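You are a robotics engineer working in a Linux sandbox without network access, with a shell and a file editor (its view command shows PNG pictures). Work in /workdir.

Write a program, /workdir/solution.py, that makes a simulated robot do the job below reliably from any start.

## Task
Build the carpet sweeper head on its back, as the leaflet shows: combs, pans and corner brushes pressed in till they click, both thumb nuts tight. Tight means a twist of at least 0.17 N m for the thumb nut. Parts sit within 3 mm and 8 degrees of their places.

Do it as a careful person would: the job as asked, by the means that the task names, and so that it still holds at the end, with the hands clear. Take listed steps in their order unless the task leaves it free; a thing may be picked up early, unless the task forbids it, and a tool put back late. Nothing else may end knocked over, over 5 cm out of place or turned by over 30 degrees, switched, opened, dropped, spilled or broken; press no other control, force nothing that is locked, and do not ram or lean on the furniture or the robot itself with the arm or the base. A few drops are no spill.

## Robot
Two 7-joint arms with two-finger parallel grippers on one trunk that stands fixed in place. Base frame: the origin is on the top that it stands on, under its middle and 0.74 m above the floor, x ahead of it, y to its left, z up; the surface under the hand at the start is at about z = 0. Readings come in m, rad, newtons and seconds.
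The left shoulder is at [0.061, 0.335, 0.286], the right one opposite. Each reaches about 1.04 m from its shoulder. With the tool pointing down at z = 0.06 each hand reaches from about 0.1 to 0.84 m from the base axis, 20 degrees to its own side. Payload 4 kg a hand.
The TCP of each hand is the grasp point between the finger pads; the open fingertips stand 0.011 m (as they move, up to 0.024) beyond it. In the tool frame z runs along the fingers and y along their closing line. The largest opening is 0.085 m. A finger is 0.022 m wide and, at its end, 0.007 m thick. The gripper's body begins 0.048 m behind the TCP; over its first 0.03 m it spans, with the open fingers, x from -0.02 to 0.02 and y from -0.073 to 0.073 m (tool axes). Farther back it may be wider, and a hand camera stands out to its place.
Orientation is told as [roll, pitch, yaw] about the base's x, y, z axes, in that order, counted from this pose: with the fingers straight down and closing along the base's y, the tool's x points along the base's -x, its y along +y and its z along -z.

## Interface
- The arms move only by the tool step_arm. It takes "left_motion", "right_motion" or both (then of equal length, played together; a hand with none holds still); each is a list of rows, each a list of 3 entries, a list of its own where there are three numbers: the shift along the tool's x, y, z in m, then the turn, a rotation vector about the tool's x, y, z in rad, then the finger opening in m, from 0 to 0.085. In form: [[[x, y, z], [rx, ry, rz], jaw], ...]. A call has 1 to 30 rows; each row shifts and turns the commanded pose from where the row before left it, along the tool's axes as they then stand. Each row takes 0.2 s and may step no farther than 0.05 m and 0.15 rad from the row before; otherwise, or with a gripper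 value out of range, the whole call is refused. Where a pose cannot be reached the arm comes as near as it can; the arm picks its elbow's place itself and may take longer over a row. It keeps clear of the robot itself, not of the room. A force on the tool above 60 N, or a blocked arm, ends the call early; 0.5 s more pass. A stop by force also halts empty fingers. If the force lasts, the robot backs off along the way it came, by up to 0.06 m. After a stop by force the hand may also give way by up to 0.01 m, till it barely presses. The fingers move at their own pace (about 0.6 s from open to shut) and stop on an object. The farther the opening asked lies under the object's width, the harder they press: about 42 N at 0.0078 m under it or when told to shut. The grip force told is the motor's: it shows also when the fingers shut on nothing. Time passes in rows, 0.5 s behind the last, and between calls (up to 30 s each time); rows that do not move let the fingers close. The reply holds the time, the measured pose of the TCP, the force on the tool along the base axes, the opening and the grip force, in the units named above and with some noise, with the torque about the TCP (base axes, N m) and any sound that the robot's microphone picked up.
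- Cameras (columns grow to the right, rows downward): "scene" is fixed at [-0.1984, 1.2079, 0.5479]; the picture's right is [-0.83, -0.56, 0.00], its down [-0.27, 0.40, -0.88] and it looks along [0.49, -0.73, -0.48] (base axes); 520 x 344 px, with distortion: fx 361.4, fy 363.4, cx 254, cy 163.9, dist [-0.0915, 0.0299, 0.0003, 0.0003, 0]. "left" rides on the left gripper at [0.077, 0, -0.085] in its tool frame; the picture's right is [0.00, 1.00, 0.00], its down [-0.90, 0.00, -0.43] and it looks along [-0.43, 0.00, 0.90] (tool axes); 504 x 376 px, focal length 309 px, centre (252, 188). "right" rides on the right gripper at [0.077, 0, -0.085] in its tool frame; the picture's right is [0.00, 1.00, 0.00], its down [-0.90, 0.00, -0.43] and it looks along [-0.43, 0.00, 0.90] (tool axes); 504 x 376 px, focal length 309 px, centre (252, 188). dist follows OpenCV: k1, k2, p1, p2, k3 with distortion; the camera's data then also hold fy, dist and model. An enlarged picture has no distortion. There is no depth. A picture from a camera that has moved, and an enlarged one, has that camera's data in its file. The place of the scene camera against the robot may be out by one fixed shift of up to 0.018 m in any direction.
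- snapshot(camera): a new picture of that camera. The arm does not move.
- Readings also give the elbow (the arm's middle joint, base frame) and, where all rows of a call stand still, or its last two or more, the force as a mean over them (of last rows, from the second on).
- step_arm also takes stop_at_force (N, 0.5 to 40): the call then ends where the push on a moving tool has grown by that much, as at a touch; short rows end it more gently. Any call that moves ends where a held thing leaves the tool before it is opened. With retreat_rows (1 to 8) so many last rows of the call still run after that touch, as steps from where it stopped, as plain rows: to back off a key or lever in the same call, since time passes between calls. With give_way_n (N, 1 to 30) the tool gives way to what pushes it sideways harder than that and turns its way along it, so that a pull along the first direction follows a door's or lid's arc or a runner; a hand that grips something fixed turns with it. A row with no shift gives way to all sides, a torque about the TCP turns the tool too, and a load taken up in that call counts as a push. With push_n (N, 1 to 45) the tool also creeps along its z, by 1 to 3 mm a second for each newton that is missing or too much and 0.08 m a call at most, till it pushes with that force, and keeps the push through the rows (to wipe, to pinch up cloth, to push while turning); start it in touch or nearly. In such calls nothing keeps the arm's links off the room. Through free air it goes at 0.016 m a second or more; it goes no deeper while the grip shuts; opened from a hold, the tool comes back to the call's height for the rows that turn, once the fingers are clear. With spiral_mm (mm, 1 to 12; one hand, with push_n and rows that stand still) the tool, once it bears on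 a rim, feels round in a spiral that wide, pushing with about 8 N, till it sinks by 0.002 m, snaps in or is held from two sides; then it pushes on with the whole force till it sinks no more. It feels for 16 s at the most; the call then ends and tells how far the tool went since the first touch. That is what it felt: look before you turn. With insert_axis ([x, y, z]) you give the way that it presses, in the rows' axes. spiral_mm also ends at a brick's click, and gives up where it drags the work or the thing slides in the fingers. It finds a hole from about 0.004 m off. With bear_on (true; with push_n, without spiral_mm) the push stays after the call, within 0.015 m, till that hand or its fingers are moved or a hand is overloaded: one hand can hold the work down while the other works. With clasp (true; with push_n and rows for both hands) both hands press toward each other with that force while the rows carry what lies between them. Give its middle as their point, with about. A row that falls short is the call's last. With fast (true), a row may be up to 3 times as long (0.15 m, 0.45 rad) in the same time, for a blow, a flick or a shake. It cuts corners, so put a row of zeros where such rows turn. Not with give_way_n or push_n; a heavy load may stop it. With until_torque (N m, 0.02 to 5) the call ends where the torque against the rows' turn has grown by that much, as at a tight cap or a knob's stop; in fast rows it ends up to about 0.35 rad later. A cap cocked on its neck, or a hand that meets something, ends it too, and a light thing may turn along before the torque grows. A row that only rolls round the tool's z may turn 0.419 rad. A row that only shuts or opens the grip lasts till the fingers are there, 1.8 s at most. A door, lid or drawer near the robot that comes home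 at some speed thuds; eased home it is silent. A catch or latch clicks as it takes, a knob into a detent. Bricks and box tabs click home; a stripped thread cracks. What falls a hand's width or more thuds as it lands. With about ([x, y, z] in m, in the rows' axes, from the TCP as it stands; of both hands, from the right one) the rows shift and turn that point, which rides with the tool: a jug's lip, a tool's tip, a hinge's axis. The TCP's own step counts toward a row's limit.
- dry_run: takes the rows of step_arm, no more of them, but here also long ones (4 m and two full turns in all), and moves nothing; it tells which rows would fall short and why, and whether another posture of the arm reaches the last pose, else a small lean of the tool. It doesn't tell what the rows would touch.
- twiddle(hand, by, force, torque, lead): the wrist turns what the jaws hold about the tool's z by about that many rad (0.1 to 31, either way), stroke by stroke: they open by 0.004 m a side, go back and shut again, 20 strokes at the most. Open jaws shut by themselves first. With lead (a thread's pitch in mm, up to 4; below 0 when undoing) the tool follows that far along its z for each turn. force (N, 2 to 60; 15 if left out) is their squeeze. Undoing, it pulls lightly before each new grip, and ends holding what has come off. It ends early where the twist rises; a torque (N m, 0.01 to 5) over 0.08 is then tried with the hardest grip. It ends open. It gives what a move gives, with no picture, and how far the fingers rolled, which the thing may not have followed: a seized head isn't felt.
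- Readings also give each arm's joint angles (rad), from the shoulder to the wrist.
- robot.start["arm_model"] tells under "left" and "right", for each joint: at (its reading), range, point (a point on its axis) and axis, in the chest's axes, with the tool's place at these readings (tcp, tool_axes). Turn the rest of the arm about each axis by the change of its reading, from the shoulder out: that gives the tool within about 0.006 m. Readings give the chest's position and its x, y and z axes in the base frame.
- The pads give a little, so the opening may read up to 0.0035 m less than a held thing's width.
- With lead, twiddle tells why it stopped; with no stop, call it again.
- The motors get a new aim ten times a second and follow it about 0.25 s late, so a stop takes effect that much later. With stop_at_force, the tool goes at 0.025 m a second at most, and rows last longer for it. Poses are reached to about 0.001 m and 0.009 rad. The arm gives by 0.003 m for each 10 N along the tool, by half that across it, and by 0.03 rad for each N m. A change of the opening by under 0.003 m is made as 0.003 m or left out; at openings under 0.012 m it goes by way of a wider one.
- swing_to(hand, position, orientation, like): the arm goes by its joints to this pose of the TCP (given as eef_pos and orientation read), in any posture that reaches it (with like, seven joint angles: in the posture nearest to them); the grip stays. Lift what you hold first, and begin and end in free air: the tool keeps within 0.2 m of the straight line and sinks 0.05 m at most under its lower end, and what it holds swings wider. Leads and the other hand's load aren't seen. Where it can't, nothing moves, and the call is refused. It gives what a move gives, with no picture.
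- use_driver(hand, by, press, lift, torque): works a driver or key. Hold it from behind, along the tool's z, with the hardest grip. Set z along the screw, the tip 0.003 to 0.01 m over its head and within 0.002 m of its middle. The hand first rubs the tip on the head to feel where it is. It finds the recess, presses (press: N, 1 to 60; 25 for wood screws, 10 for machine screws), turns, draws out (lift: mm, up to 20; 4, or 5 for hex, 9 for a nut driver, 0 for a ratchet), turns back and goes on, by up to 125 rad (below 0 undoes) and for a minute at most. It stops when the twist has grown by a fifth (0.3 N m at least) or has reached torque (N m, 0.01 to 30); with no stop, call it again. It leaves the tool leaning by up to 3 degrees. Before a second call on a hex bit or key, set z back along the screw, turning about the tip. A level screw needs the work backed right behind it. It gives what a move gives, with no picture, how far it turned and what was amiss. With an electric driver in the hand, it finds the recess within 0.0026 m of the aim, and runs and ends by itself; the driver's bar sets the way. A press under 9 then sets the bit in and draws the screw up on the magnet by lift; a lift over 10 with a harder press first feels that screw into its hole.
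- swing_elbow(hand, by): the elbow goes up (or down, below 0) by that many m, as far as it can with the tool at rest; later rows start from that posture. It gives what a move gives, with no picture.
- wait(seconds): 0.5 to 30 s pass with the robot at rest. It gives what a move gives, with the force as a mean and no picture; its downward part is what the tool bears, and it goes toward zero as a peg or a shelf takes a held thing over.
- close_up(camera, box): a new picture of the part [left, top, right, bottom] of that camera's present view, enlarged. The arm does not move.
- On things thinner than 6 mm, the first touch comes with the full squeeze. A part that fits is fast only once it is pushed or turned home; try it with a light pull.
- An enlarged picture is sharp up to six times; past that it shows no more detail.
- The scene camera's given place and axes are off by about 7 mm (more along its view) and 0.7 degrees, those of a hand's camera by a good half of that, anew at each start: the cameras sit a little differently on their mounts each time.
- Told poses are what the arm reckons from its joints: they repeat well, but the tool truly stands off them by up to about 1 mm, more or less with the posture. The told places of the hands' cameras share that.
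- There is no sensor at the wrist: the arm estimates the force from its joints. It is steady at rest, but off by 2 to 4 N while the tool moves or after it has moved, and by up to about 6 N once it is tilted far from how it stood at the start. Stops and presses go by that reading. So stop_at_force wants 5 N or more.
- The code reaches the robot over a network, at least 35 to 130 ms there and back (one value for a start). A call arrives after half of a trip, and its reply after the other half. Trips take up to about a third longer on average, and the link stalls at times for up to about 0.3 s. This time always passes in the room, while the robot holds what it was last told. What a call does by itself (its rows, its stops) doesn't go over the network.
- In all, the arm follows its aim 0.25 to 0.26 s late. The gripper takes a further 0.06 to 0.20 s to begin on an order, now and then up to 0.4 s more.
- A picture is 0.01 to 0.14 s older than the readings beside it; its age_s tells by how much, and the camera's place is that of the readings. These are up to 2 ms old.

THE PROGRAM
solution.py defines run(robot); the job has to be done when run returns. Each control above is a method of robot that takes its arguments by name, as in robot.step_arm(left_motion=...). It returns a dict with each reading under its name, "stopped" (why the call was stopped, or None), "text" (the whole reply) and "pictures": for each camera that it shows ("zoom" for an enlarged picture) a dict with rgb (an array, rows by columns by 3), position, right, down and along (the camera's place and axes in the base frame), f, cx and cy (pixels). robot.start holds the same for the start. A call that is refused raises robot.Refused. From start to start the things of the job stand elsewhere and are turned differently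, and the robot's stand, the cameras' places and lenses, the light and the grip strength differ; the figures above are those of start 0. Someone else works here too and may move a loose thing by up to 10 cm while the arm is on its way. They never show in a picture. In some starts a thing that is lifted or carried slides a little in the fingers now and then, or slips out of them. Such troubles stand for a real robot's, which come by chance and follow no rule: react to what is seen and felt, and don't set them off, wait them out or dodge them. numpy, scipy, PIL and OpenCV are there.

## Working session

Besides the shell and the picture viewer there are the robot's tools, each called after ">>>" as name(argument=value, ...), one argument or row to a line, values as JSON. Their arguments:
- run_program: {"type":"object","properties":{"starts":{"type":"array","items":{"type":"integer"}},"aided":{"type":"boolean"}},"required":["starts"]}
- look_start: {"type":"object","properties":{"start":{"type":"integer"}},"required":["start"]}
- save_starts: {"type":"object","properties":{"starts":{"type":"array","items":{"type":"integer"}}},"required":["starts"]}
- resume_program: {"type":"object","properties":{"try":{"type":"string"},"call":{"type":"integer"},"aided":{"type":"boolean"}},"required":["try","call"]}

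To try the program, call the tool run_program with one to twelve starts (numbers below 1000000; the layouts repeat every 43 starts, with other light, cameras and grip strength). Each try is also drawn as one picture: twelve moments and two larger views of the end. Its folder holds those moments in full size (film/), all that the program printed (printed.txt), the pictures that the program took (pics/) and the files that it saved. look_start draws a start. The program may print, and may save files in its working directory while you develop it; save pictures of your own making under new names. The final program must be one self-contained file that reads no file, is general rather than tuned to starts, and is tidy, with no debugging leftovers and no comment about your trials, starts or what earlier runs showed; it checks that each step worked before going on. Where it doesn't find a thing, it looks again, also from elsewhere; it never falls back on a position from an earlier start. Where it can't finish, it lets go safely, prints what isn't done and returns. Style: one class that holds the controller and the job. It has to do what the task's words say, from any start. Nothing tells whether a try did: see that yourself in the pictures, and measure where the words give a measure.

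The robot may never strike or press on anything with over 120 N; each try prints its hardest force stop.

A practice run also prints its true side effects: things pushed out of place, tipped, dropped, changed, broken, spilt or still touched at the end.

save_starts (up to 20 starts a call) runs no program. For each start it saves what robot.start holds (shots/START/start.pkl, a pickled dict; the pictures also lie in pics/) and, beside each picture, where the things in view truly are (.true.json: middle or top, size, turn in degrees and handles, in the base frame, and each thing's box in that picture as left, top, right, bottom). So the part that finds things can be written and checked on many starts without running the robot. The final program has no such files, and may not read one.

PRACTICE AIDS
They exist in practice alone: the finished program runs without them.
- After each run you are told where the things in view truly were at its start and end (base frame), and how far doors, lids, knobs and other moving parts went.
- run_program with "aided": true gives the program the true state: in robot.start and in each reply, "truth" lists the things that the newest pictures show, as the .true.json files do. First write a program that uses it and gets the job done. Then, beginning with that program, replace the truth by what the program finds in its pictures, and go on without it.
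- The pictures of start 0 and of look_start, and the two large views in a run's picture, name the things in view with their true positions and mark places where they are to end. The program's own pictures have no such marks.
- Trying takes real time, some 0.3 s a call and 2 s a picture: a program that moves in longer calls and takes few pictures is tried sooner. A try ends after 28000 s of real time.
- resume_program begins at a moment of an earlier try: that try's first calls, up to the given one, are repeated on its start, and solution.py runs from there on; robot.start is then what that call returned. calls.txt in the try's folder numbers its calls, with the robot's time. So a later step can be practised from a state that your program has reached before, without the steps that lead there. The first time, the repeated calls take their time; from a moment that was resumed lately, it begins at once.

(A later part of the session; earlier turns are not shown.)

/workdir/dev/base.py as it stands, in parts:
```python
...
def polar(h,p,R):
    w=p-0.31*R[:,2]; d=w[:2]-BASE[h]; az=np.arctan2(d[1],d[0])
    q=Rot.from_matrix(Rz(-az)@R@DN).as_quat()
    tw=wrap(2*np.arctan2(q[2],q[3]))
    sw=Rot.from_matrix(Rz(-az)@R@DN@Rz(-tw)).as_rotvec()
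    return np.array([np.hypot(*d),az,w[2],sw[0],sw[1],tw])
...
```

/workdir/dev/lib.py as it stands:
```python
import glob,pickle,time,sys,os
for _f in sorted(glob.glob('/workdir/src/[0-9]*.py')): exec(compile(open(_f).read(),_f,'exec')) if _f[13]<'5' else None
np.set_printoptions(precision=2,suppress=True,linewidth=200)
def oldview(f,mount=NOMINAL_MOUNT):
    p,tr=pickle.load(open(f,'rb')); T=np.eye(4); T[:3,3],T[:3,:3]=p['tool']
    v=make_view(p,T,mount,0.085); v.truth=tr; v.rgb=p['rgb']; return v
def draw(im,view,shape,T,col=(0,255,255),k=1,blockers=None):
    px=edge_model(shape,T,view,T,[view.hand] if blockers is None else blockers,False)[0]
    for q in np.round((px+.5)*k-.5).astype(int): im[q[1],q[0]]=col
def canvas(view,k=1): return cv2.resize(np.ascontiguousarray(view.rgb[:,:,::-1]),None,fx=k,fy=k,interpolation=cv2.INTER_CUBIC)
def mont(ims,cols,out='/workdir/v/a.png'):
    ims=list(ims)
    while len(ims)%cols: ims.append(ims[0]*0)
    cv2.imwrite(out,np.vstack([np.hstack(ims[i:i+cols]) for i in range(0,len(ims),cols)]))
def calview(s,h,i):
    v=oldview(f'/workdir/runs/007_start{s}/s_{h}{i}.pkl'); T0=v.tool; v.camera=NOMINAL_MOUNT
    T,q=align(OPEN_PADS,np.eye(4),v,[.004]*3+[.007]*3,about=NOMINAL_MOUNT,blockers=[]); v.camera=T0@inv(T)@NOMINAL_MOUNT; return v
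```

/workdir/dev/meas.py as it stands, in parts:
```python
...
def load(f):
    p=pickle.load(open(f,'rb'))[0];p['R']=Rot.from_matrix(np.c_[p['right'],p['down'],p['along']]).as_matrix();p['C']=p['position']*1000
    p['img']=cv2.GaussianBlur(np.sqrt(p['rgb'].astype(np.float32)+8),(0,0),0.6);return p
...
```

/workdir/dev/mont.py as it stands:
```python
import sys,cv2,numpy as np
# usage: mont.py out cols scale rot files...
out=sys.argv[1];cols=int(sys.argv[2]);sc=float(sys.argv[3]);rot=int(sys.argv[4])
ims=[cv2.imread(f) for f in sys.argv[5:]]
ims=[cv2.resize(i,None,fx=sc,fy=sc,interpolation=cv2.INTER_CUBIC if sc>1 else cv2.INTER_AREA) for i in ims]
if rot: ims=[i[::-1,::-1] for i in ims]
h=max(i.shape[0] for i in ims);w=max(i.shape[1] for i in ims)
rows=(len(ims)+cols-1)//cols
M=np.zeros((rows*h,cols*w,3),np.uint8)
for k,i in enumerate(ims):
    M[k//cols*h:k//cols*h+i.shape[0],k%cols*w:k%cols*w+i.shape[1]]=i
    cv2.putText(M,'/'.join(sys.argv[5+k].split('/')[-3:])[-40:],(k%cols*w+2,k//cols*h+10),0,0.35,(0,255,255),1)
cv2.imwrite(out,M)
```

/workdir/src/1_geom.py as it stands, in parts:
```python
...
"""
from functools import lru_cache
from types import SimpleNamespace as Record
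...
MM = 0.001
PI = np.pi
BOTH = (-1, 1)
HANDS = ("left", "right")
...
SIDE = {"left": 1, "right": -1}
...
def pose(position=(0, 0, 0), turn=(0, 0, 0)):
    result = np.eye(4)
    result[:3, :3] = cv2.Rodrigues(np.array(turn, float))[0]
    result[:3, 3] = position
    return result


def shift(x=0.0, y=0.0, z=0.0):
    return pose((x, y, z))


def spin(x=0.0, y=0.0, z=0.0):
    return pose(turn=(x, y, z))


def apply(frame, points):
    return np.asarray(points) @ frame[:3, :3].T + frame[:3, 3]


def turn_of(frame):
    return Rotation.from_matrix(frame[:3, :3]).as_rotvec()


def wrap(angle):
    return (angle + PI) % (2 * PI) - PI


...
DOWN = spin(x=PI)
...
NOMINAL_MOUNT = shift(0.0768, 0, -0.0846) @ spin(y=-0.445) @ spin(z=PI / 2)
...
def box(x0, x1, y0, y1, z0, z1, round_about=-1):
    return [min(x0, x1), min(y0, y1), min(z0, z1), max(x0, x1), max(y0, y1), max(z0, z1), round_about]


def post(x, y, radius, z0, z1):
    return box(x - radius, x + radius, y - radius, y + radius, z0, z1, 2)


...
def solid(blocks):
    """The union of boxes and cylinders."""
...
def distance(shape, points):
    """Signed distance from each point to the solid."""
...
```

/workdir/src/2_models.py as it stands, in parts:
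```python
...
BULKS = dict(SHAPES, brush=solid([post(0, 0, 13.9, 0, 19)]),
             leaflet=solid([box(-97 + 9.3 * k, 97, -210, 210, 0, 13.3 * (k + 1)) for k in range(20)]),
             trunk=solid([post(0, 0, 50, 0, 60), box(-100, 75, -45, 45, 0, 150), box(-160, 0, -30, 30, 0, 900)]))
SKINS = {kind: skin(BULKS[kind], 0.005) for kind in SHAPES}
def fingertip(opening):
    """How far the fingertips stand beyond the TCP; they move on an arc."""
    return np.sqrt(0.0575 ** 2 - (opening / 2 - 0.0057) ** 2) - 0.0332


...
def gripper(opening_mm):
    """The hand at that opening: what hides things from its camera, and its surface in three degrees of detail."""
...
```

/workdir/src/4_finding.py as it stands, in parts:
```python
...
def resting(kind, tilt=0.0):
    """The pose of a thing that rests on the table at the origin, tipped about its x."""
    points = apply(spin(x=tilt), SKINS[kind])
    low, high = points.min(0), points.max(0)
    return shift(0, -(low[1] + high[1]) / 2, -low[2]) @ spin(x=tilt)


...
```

```bash
cd /workdir; python3 - <<'E'
s=open('/workdir/src/2_models.py').read()
s=s.replace('''box(-160, 0, -30, 30, 0, 900)]))''','''box(-160, 0, -30, 30, 0, 900),
                          post(60, 330, 55, 0, 360), post(60, -330, 55, 0, 360)]))''')
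open('/workdir/src/2_models.py','w').write(s)
E
cat > src/5_planning.py <<'E'
# ---------------------------------------------------------------- reach

SHOULDER = {hand: np.array([0.06, 0.33 * SIDE[hand], 0.286]) for hand in HANDS}
UPPER_ARM, FOREARM, WRIST = 0.4208, 0.3143, 0.3095
NEAREST, FARTHEST = 0.249, 0.727
CARRY_HEIGHT = 0.082


def excess(value, easy, limit):
    """0 up to the easy value, 1 at the limit and infinite beyond it."""
    share = np.maximum((value - easy) / (limit - easy), 0)
    return np.where(share > 1, np.inf, share ** 2)


def strain(hand, tools):
    """How awkward each of these tool poses is for the arm with its elbow up; infinite out of reach."""
    x, y, z, position = np.moveaxis(tools[..., :3, :], -1, 0)
    wrist = position - WRIST * z - SHOULDER[hand]
    span, out = norm(wrist, axis=-1), norm(wrist[..., :2], axis=-1)
    pitch = np.arctan2(out, wrist[..., 2]) + np.arccos(
        np.clip((span ** 2 + FOREARM ** 2 - UPPER_ARM ** 2) / (2 * span * FOREARM), -1, 1))
    forearm = np.concatenate([wrist[..., :2] * (np.sin(pitch) / out)[..., None], np.cos(pitch)[..., None]], -1)
    bend = np.arccos(np.clip((forearm * z).sum(-1), -1, 1))
    twist = np.arctan2((forearm * y).sum(-1), (forearm * x).sum(-1))
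    return (excess(span, 0.68, FARTHEST) + excess(span, 0.29, NEAREST) + excess(bend, 1.7, 1.98) + excess(bend, 0.5, 0.25)
            + excess(np.abs(twist), 1.4, 2.6) + excess(np.abs(np.arctan2(wrist[..., 1], wrist[..., 0])), 1.9, 2.5)
            + 2 * excess(np.arccos(np.clip(-z[..., 2], -1, 1)), 0, 1.3))


def to_polar(hand, tool):
    """The wrist's radius, bearing and height about the shoulder, and the tool's lean and twist against that bearing."""
    wrist = apply(tool, (0, 0, -WRIST)) - SHOULDER[hand]
    bearing = np.arctan2(wrist[1], wrist[0])
    turned = spin(z=-bearing) @ tool @ DOWN
    quaternion = Rotation.from_matrix(turned[:3, :3]).as_quat()
    twist = wrap(2 * np.arctan2(quaternion[2], quaternion[3]))
    return np.array([norm(wrist[:2]), bearing, wrist[2], *turn_of(turned @ spin(z=-twist))[:2], twist])


def from_polar(hand, polar):
    radius, bearing, height, lean_x, lean_y, twist = polar
    return (pose(SHOULDER[hand], (0, 0, bearing)) @ pose((radius, 0, height), (lean_x, lean_y, 0)) @ spin(z=twist)
            @ DOWN @ shift(z=WRIST))


def in_span(polar, margin):
    """The polar pose with its radius brought within the arm's span."""
    least, most = (np.sqrt(max(span ** 2 - polar[2] ** 2, 0.04)) for span in (NEAREST + margin, FARTHEST - margin))
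    return np.r_[np.clip(polar[0], least, most), polar[1:]]


def reachable(hand, tool, margin=0.004):
    return from_polar(hand, in_span(to_polar(hand, tool), margin))


def eye_over(hand, point, height):
    """The tool pose from which the hand's camera looks straight down on a point, or as near as the arm gets."""
    way = point[:2] - SHOULDER[hand][:2]
    camera = pose((*point[:2], height), (0, 0, np.arctan2(way[1], way[0]))) @ DOWN @ spin(z=PI / 2)
    return reachable(hand, camera @ inv(NOMINAL_MOUNT), 0.02)


# ---------------------------------------------------------------- clearance

MARGINS = {"leaflet": 0.012, "trunk": 0.012, "housing": 0.0, "rack": 0.0, "cradle": 0.0}


def clearance(points, things):
    """The distance from each point to the nearest thing, less that thing's margin, up to 0.05 m."""
    nearest = np.full(len(points), 0.05)
    for thing in things:
        shape, local = BULKS[thing.kind], apply(inv(thing.frame), points)
        close = ((local > shape.low - 0.05) & (local < shape.high + 0.05)).all(1)
        if close.any():
            away = distance(shape, local[close]) - MARGINS.get(thing.kind, 0.0005)
            nearest[close] = np.minimum(nearest[close], away)
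    return np.minimum(nearest, points[:, 2])


def crowding(tool, width, slack, things):
    """How cramped the hand is as it comes in along its fingers and grips; infinite where it would touch."""
    cost = 0.0
    for opening, back in ((width, 0), (width + 2 * slack, 0), (width + 2 * slack, 0.03)):
        hand, at = gripper(round(opening / MM)), tool @ shift(z=-back)
        for points, easy, limit in ((hand.fingers, 0.002, 0.0005), (hand.links, 0.02, 0.004), (hand.body, 0.045, 0.008)):
            cost += excess(clearance(apply(at, points), things).min(), easy, limit) / 3
            if cost == np.inf:
                return cost
    return cost


# ---------------------------------------------------------------- grasps

ACROSS, LENGTHWISE = np.eye(4), spin(z=PI / 2)


def grips(kind, points, turns, width, depths, leans, slack, cost=0.0):
    """Ways to hold a part: at a point, with the fingertips a depth beyond it, leaning about the closing line."""
    found = []
    for point, turn, depth, lean in product(points, turns, depths, sorted({s * lean for lean in leans for s in BOTH})):
        tool = pose(np.multiply(point, MM)) @ turn @ DOWN @ spin(y=lean) @ shift(z=depth * MM - fingertip(width * MM))
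        hand = gripper(round(width) + 3)
        if distance(BULKS[kind], apply(tool, np.r_[hand.fingers, hand.links])).min() > 0.0005:
            found.append(Record(tool=tool, width=width * MM, slack=slack * MM,
                                cost=cost + 0.01 * norm(point[:2]) + 0.4 * (1 - depth / depths[0])))
    return found


SIDEWAYS = [spin(x=s * PI / 2) @ spin(z=turn) for s in BOTH for turn in (0, PI)]
GRIPS = {
    "comb": grips("comb", [(x, 0, 28) for x in (0, -25, 25)], [ACROSS], 3, [14], [0, 0.2, 0.4, 0.6], 4)
    + grips("comb", [(83.5, 0, 2)], SIDEWAYS, 4, [4.5, 3], [0, 0.3], 4),
    "pan": grips("pan", [(0, 0, 30)], [LENGTHWISE], 6, [12, 5], [0, 0.15, 0.3, 0.45], 4)
    + grips("pan", [(0, 0, 20)], [ACROSS], 37, [8], [0, 0.3, 0.6], 4, cost=0.5),
    "wheel": grips("wheel", [(0, 0, 16)], [LENGTHWISE], 12.5, [8], [0], 3),
    "roller": grips("roller", [(0, 0, 0)], [ACROSS], 17.2, [4], [0, 0.12, 0.24], 2)
    + grips("roller", [(s * 40, 0, 0) for s in BOTH], [ACROSS], 41, [6], [0, 0.3, 0.6], 3, cost=1),
    "guard": grips("guard", [(0, 0, 4)], [LENGTHWISE], 29, [2.6, 0.5, -1.2], [0, 0.2, 0.35], 3),
    "nut": grips("nut", [(0, 0, 5.5)], [ACROSS], 24, [3.8, 1.8, 0.3], [0, 0.2, 0.35], 3),
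    "brush": grips("brush", [(0, 0, 6)], [ACROSS], 27.8, [4, 2, 0.5], [0, 0.2, 0.35], 3),
}
HALF_TURNS = np.array([np.eye(4), spin(z=PI)])
ROLLS = np.array([turn @ spin(x=roll) for turn in HALF_TURNS for roll in PI / 18 * np.arange(36)])
TURNS = np.array([spin(z=turn) for turn in PI / 12 * np.arange(24)])
SYMMETRIES = {"comb": HALF_TURNS, "pan": HALF_TURNS, "guard": HALF_TURNS, "wheel": ROLLS, "roller": ROLLS,
              "nut": TURNS, "brush": TURNS}


def holds(hand, kind, frame, grip):
    """The equivalent poses of a part at that place, with the strain of holding it so there and above it."""
    frames = frame @ SYMMETRIES[kind]
    tools = frames @ grip.tool
    return frames, strain(hand, tools) + strain(hand, shift(z=0.05) @ tools)


def best_hold(hand, kind, frame, grip, things):
    """The cheapest clear way to hold a part at that place: its cost and the part's equivalent pose."""
    frames, costs = holds(hand, kind, frame, grip)
    best = np.inf, None
    for k in np.argsort(costs):
        if costs[k] >= best[0]:
            break
        cost = costs[k] + crowding(frames[k] @ grip.tool, grip.width, grip.slack, things)
        best = (cost, frames[k]) if cost < best[0] else best
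    return best


def best_grip(kind, places, things, hands=HANDS):
    """The cheapest hand and grip that suit a part at all of these places, or None."""
    options = [(grip.cost + sum(holds(hand, kind, place, grip)[1].min() for place in places), hand, grip)
               for hand in hands for grip in GRIPS[kind]]
    best = Record(cost=np.inf)
    for least, hand, grip in sorted(options, key=lambda option: option[0]):
        if least >= best.cost:
            break
        found = [best_hold(hand, kind, place, grip, things) for place in places]
        cost = grip.cost + sum(cost for cost, _ in found)
        if cost < best.cost:
            best = Record(cost=cost, hand=hand, grip=grip, frames=[frame for _, frame in found])
    return best if best.cost < np.inf else None


# ---------------------------------------------------------------- the job

def seats(kind, xs, ys, z):
    return [Record(kind=kind, place=shift(x * MM, y * MM, z * MM)) for x in xs for y in ys]


LEAFLET = (seats("comb", [0], [-47, 47], 4), seats("pan", [0], [-75.7, 75.7], 4),
           seats("wheel", [-100.2, 100.2], [-52, 52], 40), seats("roller", [0], [-22.5, 22.5], 40),
           seats("guard", [-100.2, 100.2], [0], 44), seats("nut", [-100.2, 100.2], [0], 52),
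           seats("brush", [-135, 135], [-80, 80], 44))


E
sed -i 's/^from functools import lru_cache/from functools import lru_cache\nfrom itertools import product/' src/1_geom.py
sed -i "s/_f\[13\]<'5'/_f[13]<'6'/" dev/lib.py
cat > dev/layouts.py <<'E'
exec(open('/workdir/dev/lib.py').read())
import json
KIND={'sweeper housing':'housing','brush comb':'comb','dust pan':'pan','wheel guard':'guard','thumb nut':'nut','corner brush':'brush','sweeper wheel':'wheel','brush roller':'roller'}
def tframe(t):
    k=KIND[t['name']]; c=np.array(t['centre']); yaw=np.radians(t['yaw'])
    if k=='comb' and t['tilt']>45: return pose((c[0],c[1],0),(0,0,yaw))@resting('comb',1.728)
    z=c[2] if k in('wheel','roller') else c[2]-t['size'][2]/2
    return pose((c[0],c[1],0 if abs(z)<.0012 else z),(0,0,yaw))
def layout(s):
    tr={}
    for f in glob.glob(f'/workdir/shots/{s}/pics/*.true.json'):
        tr.update({(t['name'],tuple(t['centre'])):t for t in json.load(open(f))['things'] if t['name'] in KIND})
    T=[Record(kind=KIND[t['name']],frame=tframe(t)) for t in tr.values()]
    for k,h,n in(('wheel','rack',4),('roller','cradle',2)):
        P=[t.frame for t in T if t.kind==k]
        if len(P)==n: F=P[0].copy(); F[:3,3]=np.mean([p[:3,3] for p in P],0)*[1,1,0]; T.append(Record(kind=h,frame=F))
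    return T+[Record(kind='trunk',frame=np.eye(4))]
E
cat > dev/t_plan.py <<'E'
exec(open('/workdir/dev/layouts.py').read())
print({k:len(v) for k,v in GRIPS.items()})
for s in map(int,sys.argv[1:]):
    T=layout(s); H=[t for t in T if t.kind=='housing']
    if not H: print(s,'no housing'); continue
    H=H[0].frame; out=[]; t0=time.time()
    for step in LEAFLET:
        k=step[0].kind; parts=[t for t in T if t.kind==k]; o=k+':'
        for seat in step:
            p=parts.pop() if parts else None
            T=[t for t in T if t is not p]; F=H@seat.place
            b=p and best_grip(k,[p.frame,F],T)
            if b: o+=b.hand[0]+(f'{b.cost:.0f}' if b.cost>2 else '')
            else:
                a=p and best_grip(k,[p.frame],T); b=best_grip(k,[F],T)
                if p is None and b: o+='-'
                else: o+='('+('?' if p is None else a.hand[0] if a else 'XXX')+('~' if p and p.frame[2,2]<.5 else '>')+(b.hand[0] if b else 'XXX')+')'
            if k=='nut' and not any(np.isfinite(holds(h,k,F,GRIPS[k][0])[1].min()) for h in HANDS): o+='!'
            T.append(Record(kind=k,frame=F))
        out.append(o)
    print(s,H[:2,3],int(np.degrees(turn_of(H)[2])),' '.join(out),f'{time.time()-t0:.0f}s',flush=True)
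E
export OMP_NUM_THREADS=1 OPENBLAS_NUM_THREADS=1; python3 dev/t_plan.py $(seq 0 19) & python3 dev/t_plan.py $(seq 20 39) > /tmp/o; wait; cat /tmp/o
```

```text
{'comb': 45, 'pan': 19, 'wheel': 1, 'roller': 15, 'guard': 15, 'nut': 15, 'brush': 15}
0 [0.21 0.58] -177 comb:l(l~l) pan:ll wheel:(r>l)lll roller:ll guard:ll nut:l- brush:ll-- 2s
1 [0.27 0.16] 89 comb:(r~r)l pan:ll wheel:llrr roller:ll guard:lr nut:rr brush:l--- 3s
2 [0.28 0.24] 97 comb:rl pan:ll wheel:lrlr roller:ll guard:rl nut:rr brush:l--- 3s
3 [0.27 0.61] -87 comb:l(l~l) pan:ll wheel:(r>l)lll roller:ll guard:ll nut:ll brush:l--- 2s
4 [0.27 0.23] -91 comb:rl pan:ll wheel:rl-- roller:ll2 guard:l(XXX>r) nut:lr brush:rlr- 3s
5 [0.28 0.18] -89 comb:rl pan:ll wheel:rlrl roller:ll guard:rr nut:r- brush:rl-- 3s
6 [0.33 0.27] -87 comb:rl pan:ll wheel:llrr roller:ll guard:lr nut:l- brush:rr5-- 2s
7 [0.27 0.27] 87 comb:r(l~r) pan:ll wheel:lrl(r>XXX) roller:(l>r)l guard:rl nut:(XXX>r)r brush:(XXX>r)--- 8s
8 [0.28 0.27] -84 comb:(r~r)l pan:ll wheel:rlrr roller:l(l>r) guard:lr nut:lr brush:r--- 4s
9 [0.32 0.24] -91 comb:(l~r)- pan:l- wheel:llrl roller:l- guard:lr nut:l- brush:rllr 3s
10 [0.29 0.17] 94 comb:rr pan:ll wheel:llrr roller:ll guard:lr nut:r- brush:rl-- 5s
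11 [0.27 0.15] -83 comb:(l~r)(r~r) pan:ll wheel:rlll roller:ll guard:rl nut:r- brush:rl-- 4s
12 [0.28 0.15] -80 comb:(r~r)r pan:ll wheel:rll- roller:ll guard:rl nut:rr brush:rl-- 3s
13 [0.23 0.56] 82 comb:(l~l)l pan:ll wheel:l(r>XXX)ll roller:l- guard:ll nut:ll brush:r(r>l)-- 4s
14 [ 0.3  -0.32] -89 comb:r2l pan:lr wheel:rrrr roller:rl guard:rr nut:rr brush:r--- 2s
15 [0.32 0.23] -91 comb:rl pan:ll wheel:llrr roller:ll guard:lr nut:ll brush:r--- 3s
16 [0.3  0.14] 98 comb:rl pan:ll wheel:lllr roller:ll guard:lr nut:rr brush:l--- 2s
17 [0.27 0.27] -98 comb:rl pan:ll wheel:llrr roller:l(l>r) guard:lr nut:lr brush:l--- 4s
18 [0.31 0.25] -80 comb:rl pan:ll wheel:rlrr roller:ll guard:lr nut:lr brush:r--- 2s
19 [0.27 0.14] 179 comb:r(l~r) pan:ll wheel:llrr roller:ll guard:lr nut:lr brush:r--- 5s
{'comb': 45, 'pan': 19, 'wheel': 1, 'roller': 15, 'guard': 15, 'nut': 15, 'brush': 15}
20 [0.31 0.12] -89 comb:rl pan:ll wheel:llll roller:ll guard:rl nut:lr brush:r--- 3s
21 [0.27 0.27] -97 comb:(r~r)(r~r) pan:ll wheel:(l>XXX)lrr roller:l(l>r) guard:lr nut:lr brush:l--- 3s
22 [0.31 0.2 ] -89 comb:r(l~r) pan:ll wheel:rlrl roller:ll guard:rr nut:ll brush:r--- 2s
23 [0.26 0.2 ] 96 comb:rr pan:ll wheel:lrlr roller:ll guard:rr nut:l- brush:ll-- 3s
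24 [ 0.24 -0.03] -12 comb:lr pan:lr wheel:(XXX>XXX)rll roller:rl guard:(r>XXX)r nut:rr brush:l4--- 7s
25 [0.25 0.21] 91 comb:rr pan:ll wheel:lllr roller:ll guard:r- nut:rr brush:lr-(?>XXX) 3s
26 [0.27 0.04] -77 comb:(l~r)r pan:ll wheel:llll roller:rl guard:rl nut:rr brush:(XXX>r)--- 4s
27 [0.32 0.16] -87 comb:rl pan:ll wheel:lllr roller:ll guard:rl nut:rr brush:l--- 3s
28 [0.31 0.17] -89 comb:(r~r)(l~r) pan:ll wheel:llll roller:ll guard:ll nut:rr brush:r--- 2s
29 [0.3 0.2] -94 comb:(r~r)l pan:ll wheel:rlrl roller:l- guard:rr nut:rl brush:rl-- 2s
30 [0.27 0.26] -94 comb:rl pan:ll wheel:(l>XXX)lrr roller:l(l>r) guard:lr nut:lr brush:l--- 4s
31 [ 0.33 -0.17] -96 comb:(XXX~l)l pan:lr wheel:rrrr roller:r- guard:rr nut:(XXX>l)r brush:rr-- 4s
32 [0.24 0.55] -89 comb:l(l~l) pan:ll wheel:ll(r>XXX)l roller:ll guard:ll nut:ll brush:l--- 2s
33 [0.17 0.59] 4 comb:ll pan:(l>l)l wheel:lll(XXX>l) roller:ll guard:ll nut:ll brush:l--- 3s
34 [0.18 0.6 ] 0 comb:(l~l)(l~l) pan:(l>l)l wheel:lll(XXX>l) roller:ll guard:ll nut:l- brush:(XXX>l)l-- 3s
35 [0.31 0.21] -87 comb:rl pan:ll wheel:rlrl roller:ll guard:r2r nut:rr brush:r--- 2s
36 [0.24 0.23] -89 comb:(r~r)(r~r) pan:ll wheel:rlr- roller:l(l>r) guard:rr nut:rr brush:(l>XXX)l-- 4s
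37 [0.27 0.1 ] -92 comb:r- pan:ll wheel:llll roller:l- guard:rl nut:rl brush:rlr- 3s
38 [0.2  0.55] 24 comb:ll pan:ll wheel:(r>XXX)lll roller:ll guard:ll nut:l(r>l) brush:(l>XXX)--- 3s
39 [0.29 0.26] -92 comb:rl pan:ll wheel:llrr roller:ll2 guard:lr nut:r- brush:rl-- 2s
```

```bash
cd /workdir; sed -i 's/12.5, \[8\], \[0\], 3)/12.5, [8, 4.5, 2], [0], 3)/' src/5_planning.py; cat > dev/t_plan2.py <<'E'
exec(open('/workdir/dev/layouts.py').read())
for s in range(40):
    T=layout(s)
    for p in T:
        if p.kind not in GRIPS: continue
        O=[t for t in T if t is not p]
        if not best_grip(p.kind,[p.frame],O):
            why=[t.kind for t in O if best_grip(p.kind,[p.frame],[u for u in O if u is not t])] if best_grip(p.kind,[p.frame],[]) else 'reach'
            print(s,p.kind,p.frame[:3,3].round(3).tolist(),int(np.degrees(np.arctan2(p.frame[1,0],p.frame[0,0]))),why)
E
python3 dev/t_plan2.py; python3 dev/mont.py v/a.png 3 1.3 0 runs/007_start24/s_left3.png runs/007_start7/s_right3.png runs/007_start26/s_right3.png shots/26/pics/000_scene.png shots/7/pics/000_scene.png shots/31/pics/000_scene.png
```

```text
4 guard [0.03, 0.18, 0.0] -169 ['trunk']
7 nut [0.062, -0.087, 0.0] 169 ['trunk']
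7 brush [0.082, 0.084, 0.0] -154 ['trunk']
26 brush [0.066, -0.093, 0.0] -62 ['trunk']
31 comb [0.122, -0.16, 0.007] -83 ['trunk']
31 nut [0.112, -0.432, 0.0] 75 ['trunk']
34 brush [0.153, 0.408, 0.0] 91 ['trunk']
38 nut [0.146, 0.273, 0.0] -58 ['wheel', 'trunk']
```

View /workdir/v/a.png

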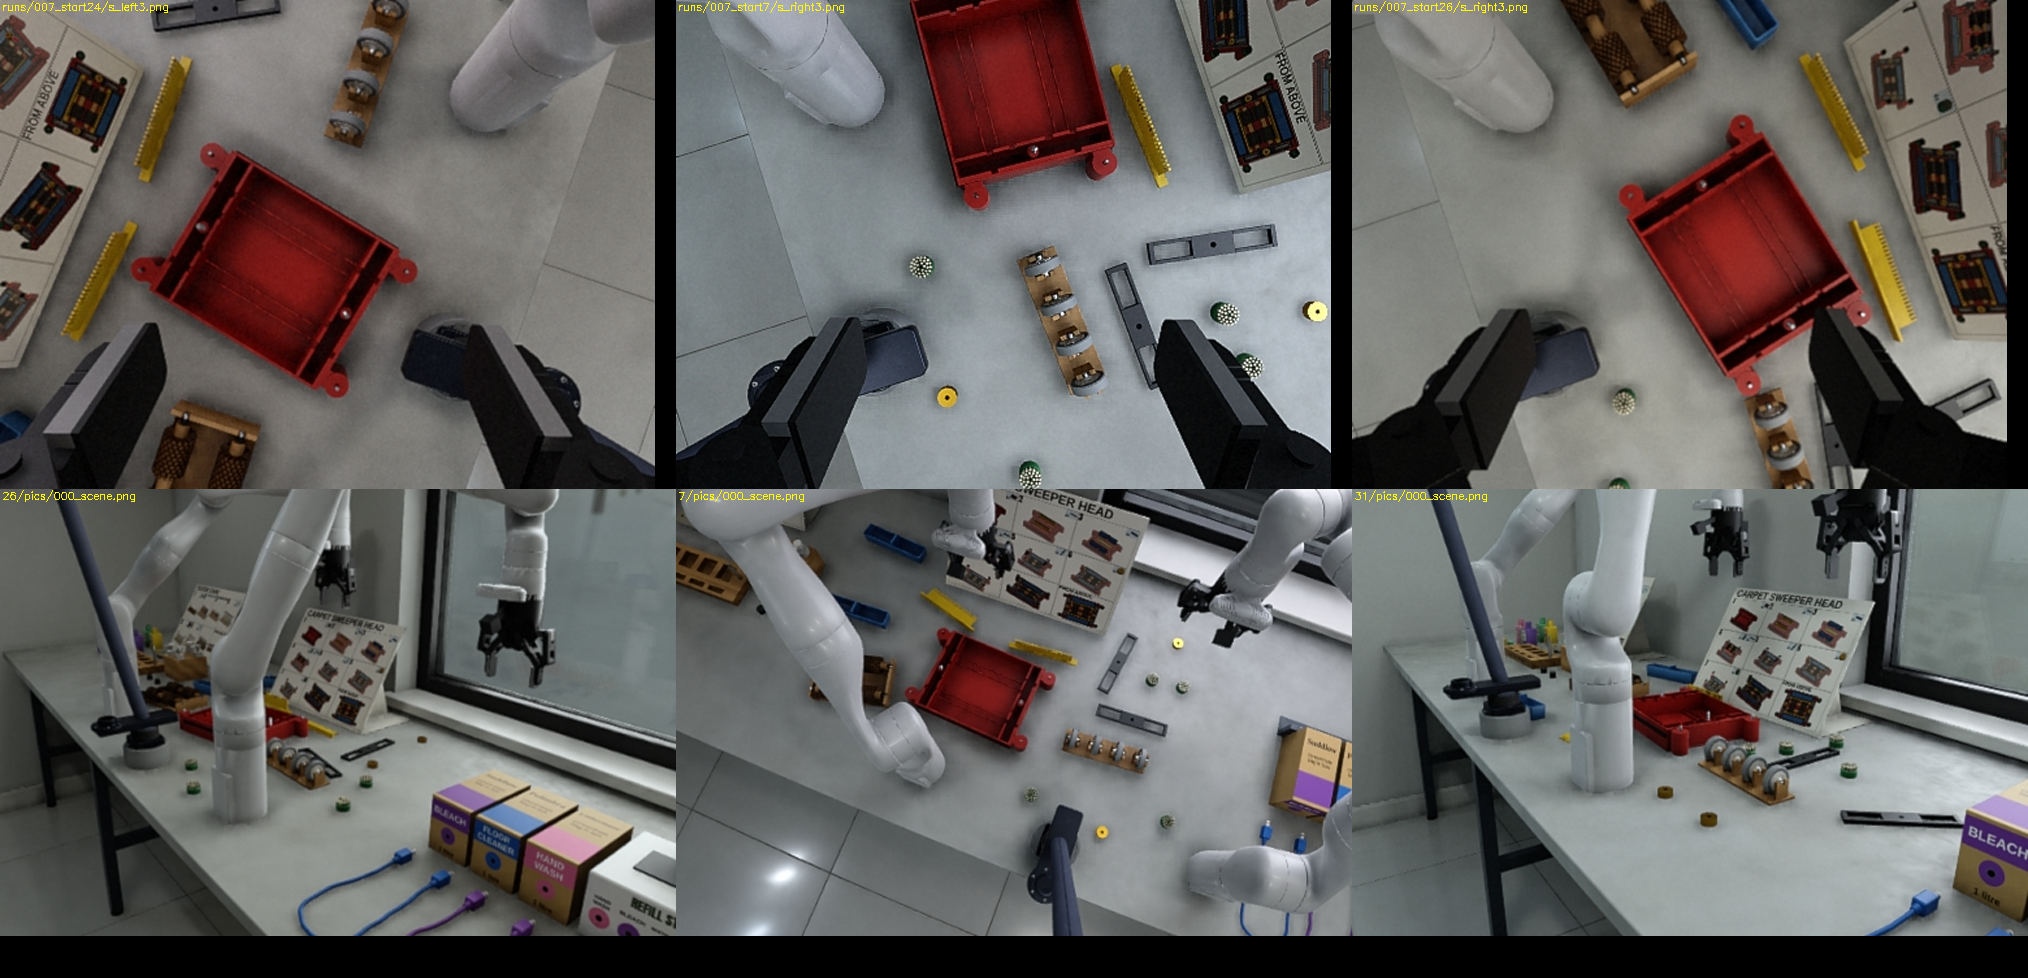

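```bash
cd /workdir; python3 - <<'E'
s=open('/workdir/src/2_models.py').read()
a=s.index("             trunk=solid"); b=s.index("SKINS =")
s=s[:a]+'''             robot=solid([post(0, 0, 50, 0, 55), post(0, 0, 25, 0, 120), box(-100, 78, -28, 28, 105, 135),
                          post(-60, 0, 42, 105, 145), box(-60, 15, -18, 18, 120, 300), box(-260, -30, -18, 18, 250, 900),
                          post(60, 330, 47, 0, 340), post(60, -330, 47, 0, 340)]))
'''+s[b:]
open('/workdir/src/2_models.py','w').write(s)
s=open('/workdir/src/5_planning.py').read()
s=s.replace('"trunk": 0.012','"robot": 0.006').replace("excess(np.abs(twist), 1.4, 2.6)","2 * excess(np.abs(twist), 1.4, 2.85)")
a=s.index("def grips("); b=s.index("HALF_TURNS =")
s=s[:a]+'''def grips(kind, points, turns, width, depths, leans, slack, cost=0.0):
    """Ways to hold a part: at a point, leaning about the closing line, the fingertips' low corner a depth below it."""
    found, hand = [], gripper(round(width) + 3)
    for point, turn, depth, lean in product(points, turns, depths, [0] + [s * lean for lean in leans for s in BOTH]):
        corner = -np.sign(lean) * 0.011
        tool = (pose(np.multiply(point, MM)) @ turn @ DOWN @ shift(corner * max(0, 1 - abs(lean) / 0.8), 0, depth * MM)
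                @ spin(y=lean) @ shift(-corner, 0, -fingertip(width * MM)))
        if distance(BULKS[kind], apply(tool, np.r_[hand.fingers, hand.links])).min() > 0.0005:
            found.append(Record(tool=tool, width=width * MM, slack=slack * MM,
                                cost=cost + 0.01 * norm(point[:2]) + 0.5 * (1 - depth / depths[0])))
    return found


SIDEWAYS = [spin(x=s * PI / 2) @ spin(z=turn) for s in BOTH for turn in (0, PI)]
LEANS = (0.15, 0.3, 0.45, 0.6)
GRIPS = {
    "comb": grips("comb", [(x, 0, 28) for x in (0, -25, 25)], [ACROSS], 3, [14], LEANS, 4)
    + grips("comb", [(x, 0, 2) for x in (83.5, 81)], SIDEWAYS, 4, [4.5, 3], LEANS, 4),
    "pan": grips("pan", [(0, 0, 30)], [LENGTHWISE], 6, [12, 5], LEANS, 4)
    + grips("pan", [(0, 0, 20)], [ACROSS], 37, [8], LEANS, 4, cost=0.5),
    "wheel": grips("wheel", [(0, 0, 16)], [LENGTHWISE], 12.5, [8, 4.5, 2], [], 3),
    "roller": grips("roller", [(0, 0, 0)], [ACROSS], 17.2, [4], LEANS, 2)
    + grips("roller", [(s * 40, 0, 0) for s in BOTH], [ACROSS], 41, [6], LEANS, 3, cost=1),
    "guard": grips("guard", [(0, y, 4) for y in (0, -48, 48)], [LENGTHWISE], 29, [2.6], LEANS, 3),
    "nut": grips("nut", [(0, 0, 5.5)], [ACROSS], 24, [3.8], LEANS, 3),
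    "brush": grips("brush", [(0, 0, 6)], [ACROSS], 27.8, [4.2], LEANS, 3),
}
'''+s[b:]
open('/workdir/src/5_planning.py','w').write(s)
E
sed -i "s/'trunk'/'robot'/" dev/layouts.py dev/t_find.py; python3 dev/t_plan2.py;  export OMP_NUM_THREADS=1 OPENBLAS_NUM_THREADS=1; python3 dev/t_plan.py $(seq 0 19) >/tmp/p & python3 dev/t_plan.py $(seq 20 39) > /tmp/o; wait; cat /tmp/p /tmp/o | grep -E 'XXX|!|comb.:|>'
```

```text
{'comb': 147, 'pan': 27, 'wheel': 3, 'roller': 25, 'guard': 27, 'nut': 9, 'brush': 9}
7 [0.27 0.27] 87 comb:r(l~r) pan:ll wheel:lrll roller:ll guard:ll nut:ll! brush:r--- 4s
8 [0.28 0.27] -84 comb:(r~r)l pan:ll wheel:llrr roller:ll guard:lr nut:l!r brush:r--- 2s
13 [0.23 0.56] 82 comb:(l~l)l pan:ll wheel:llll roller:l- guard:ll nut:l!l brush:rl-- 2s
{'comb': 147, 'pan': 27, 'wheel': 3, 'roller': 25, 'guard': 27, 'nut': 9, 'brush': 9}
21 [0.27 0.27] -97 comb:(r~r)(r~r) pan:ll wheel:llrr roller:ll guard:lr nut:l!r brush:l--- 3s
24 [ 0.24 -0.03] -12 comb:lr pan:lr wheel:(r>l)lll roller:rr guard:rr nut:rr brush:r--- 4s
30 [0.27 0.26] -94 comb:rl pan:ll wheel:llrr roller:ll guard:lr nut:l!r brush:l--- 2s
32 [0.24 0.55] -89 comb:l(l~l) pan:l2l wheel:llll roller:ll guard:ll nut:ll! brush:l--- 2s
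33 [0.17 0.59] 4 comb:ll pan:(l>l)l wheel:llll roller:ll guard:ll nut:ll brush:l--- 2s
34 [0.18 0.6 ] 0 comb:(l~l)(l~l) pan:(l>l)l wheel:llll roller:ll guard:ll nut:l- brush:l2l-- 2s
38 [0.2  0.55] 24 comb:ll pan:ll wheel:llll roller:ll guard:ll nut:l!l2 brush:l2--- 3s
```

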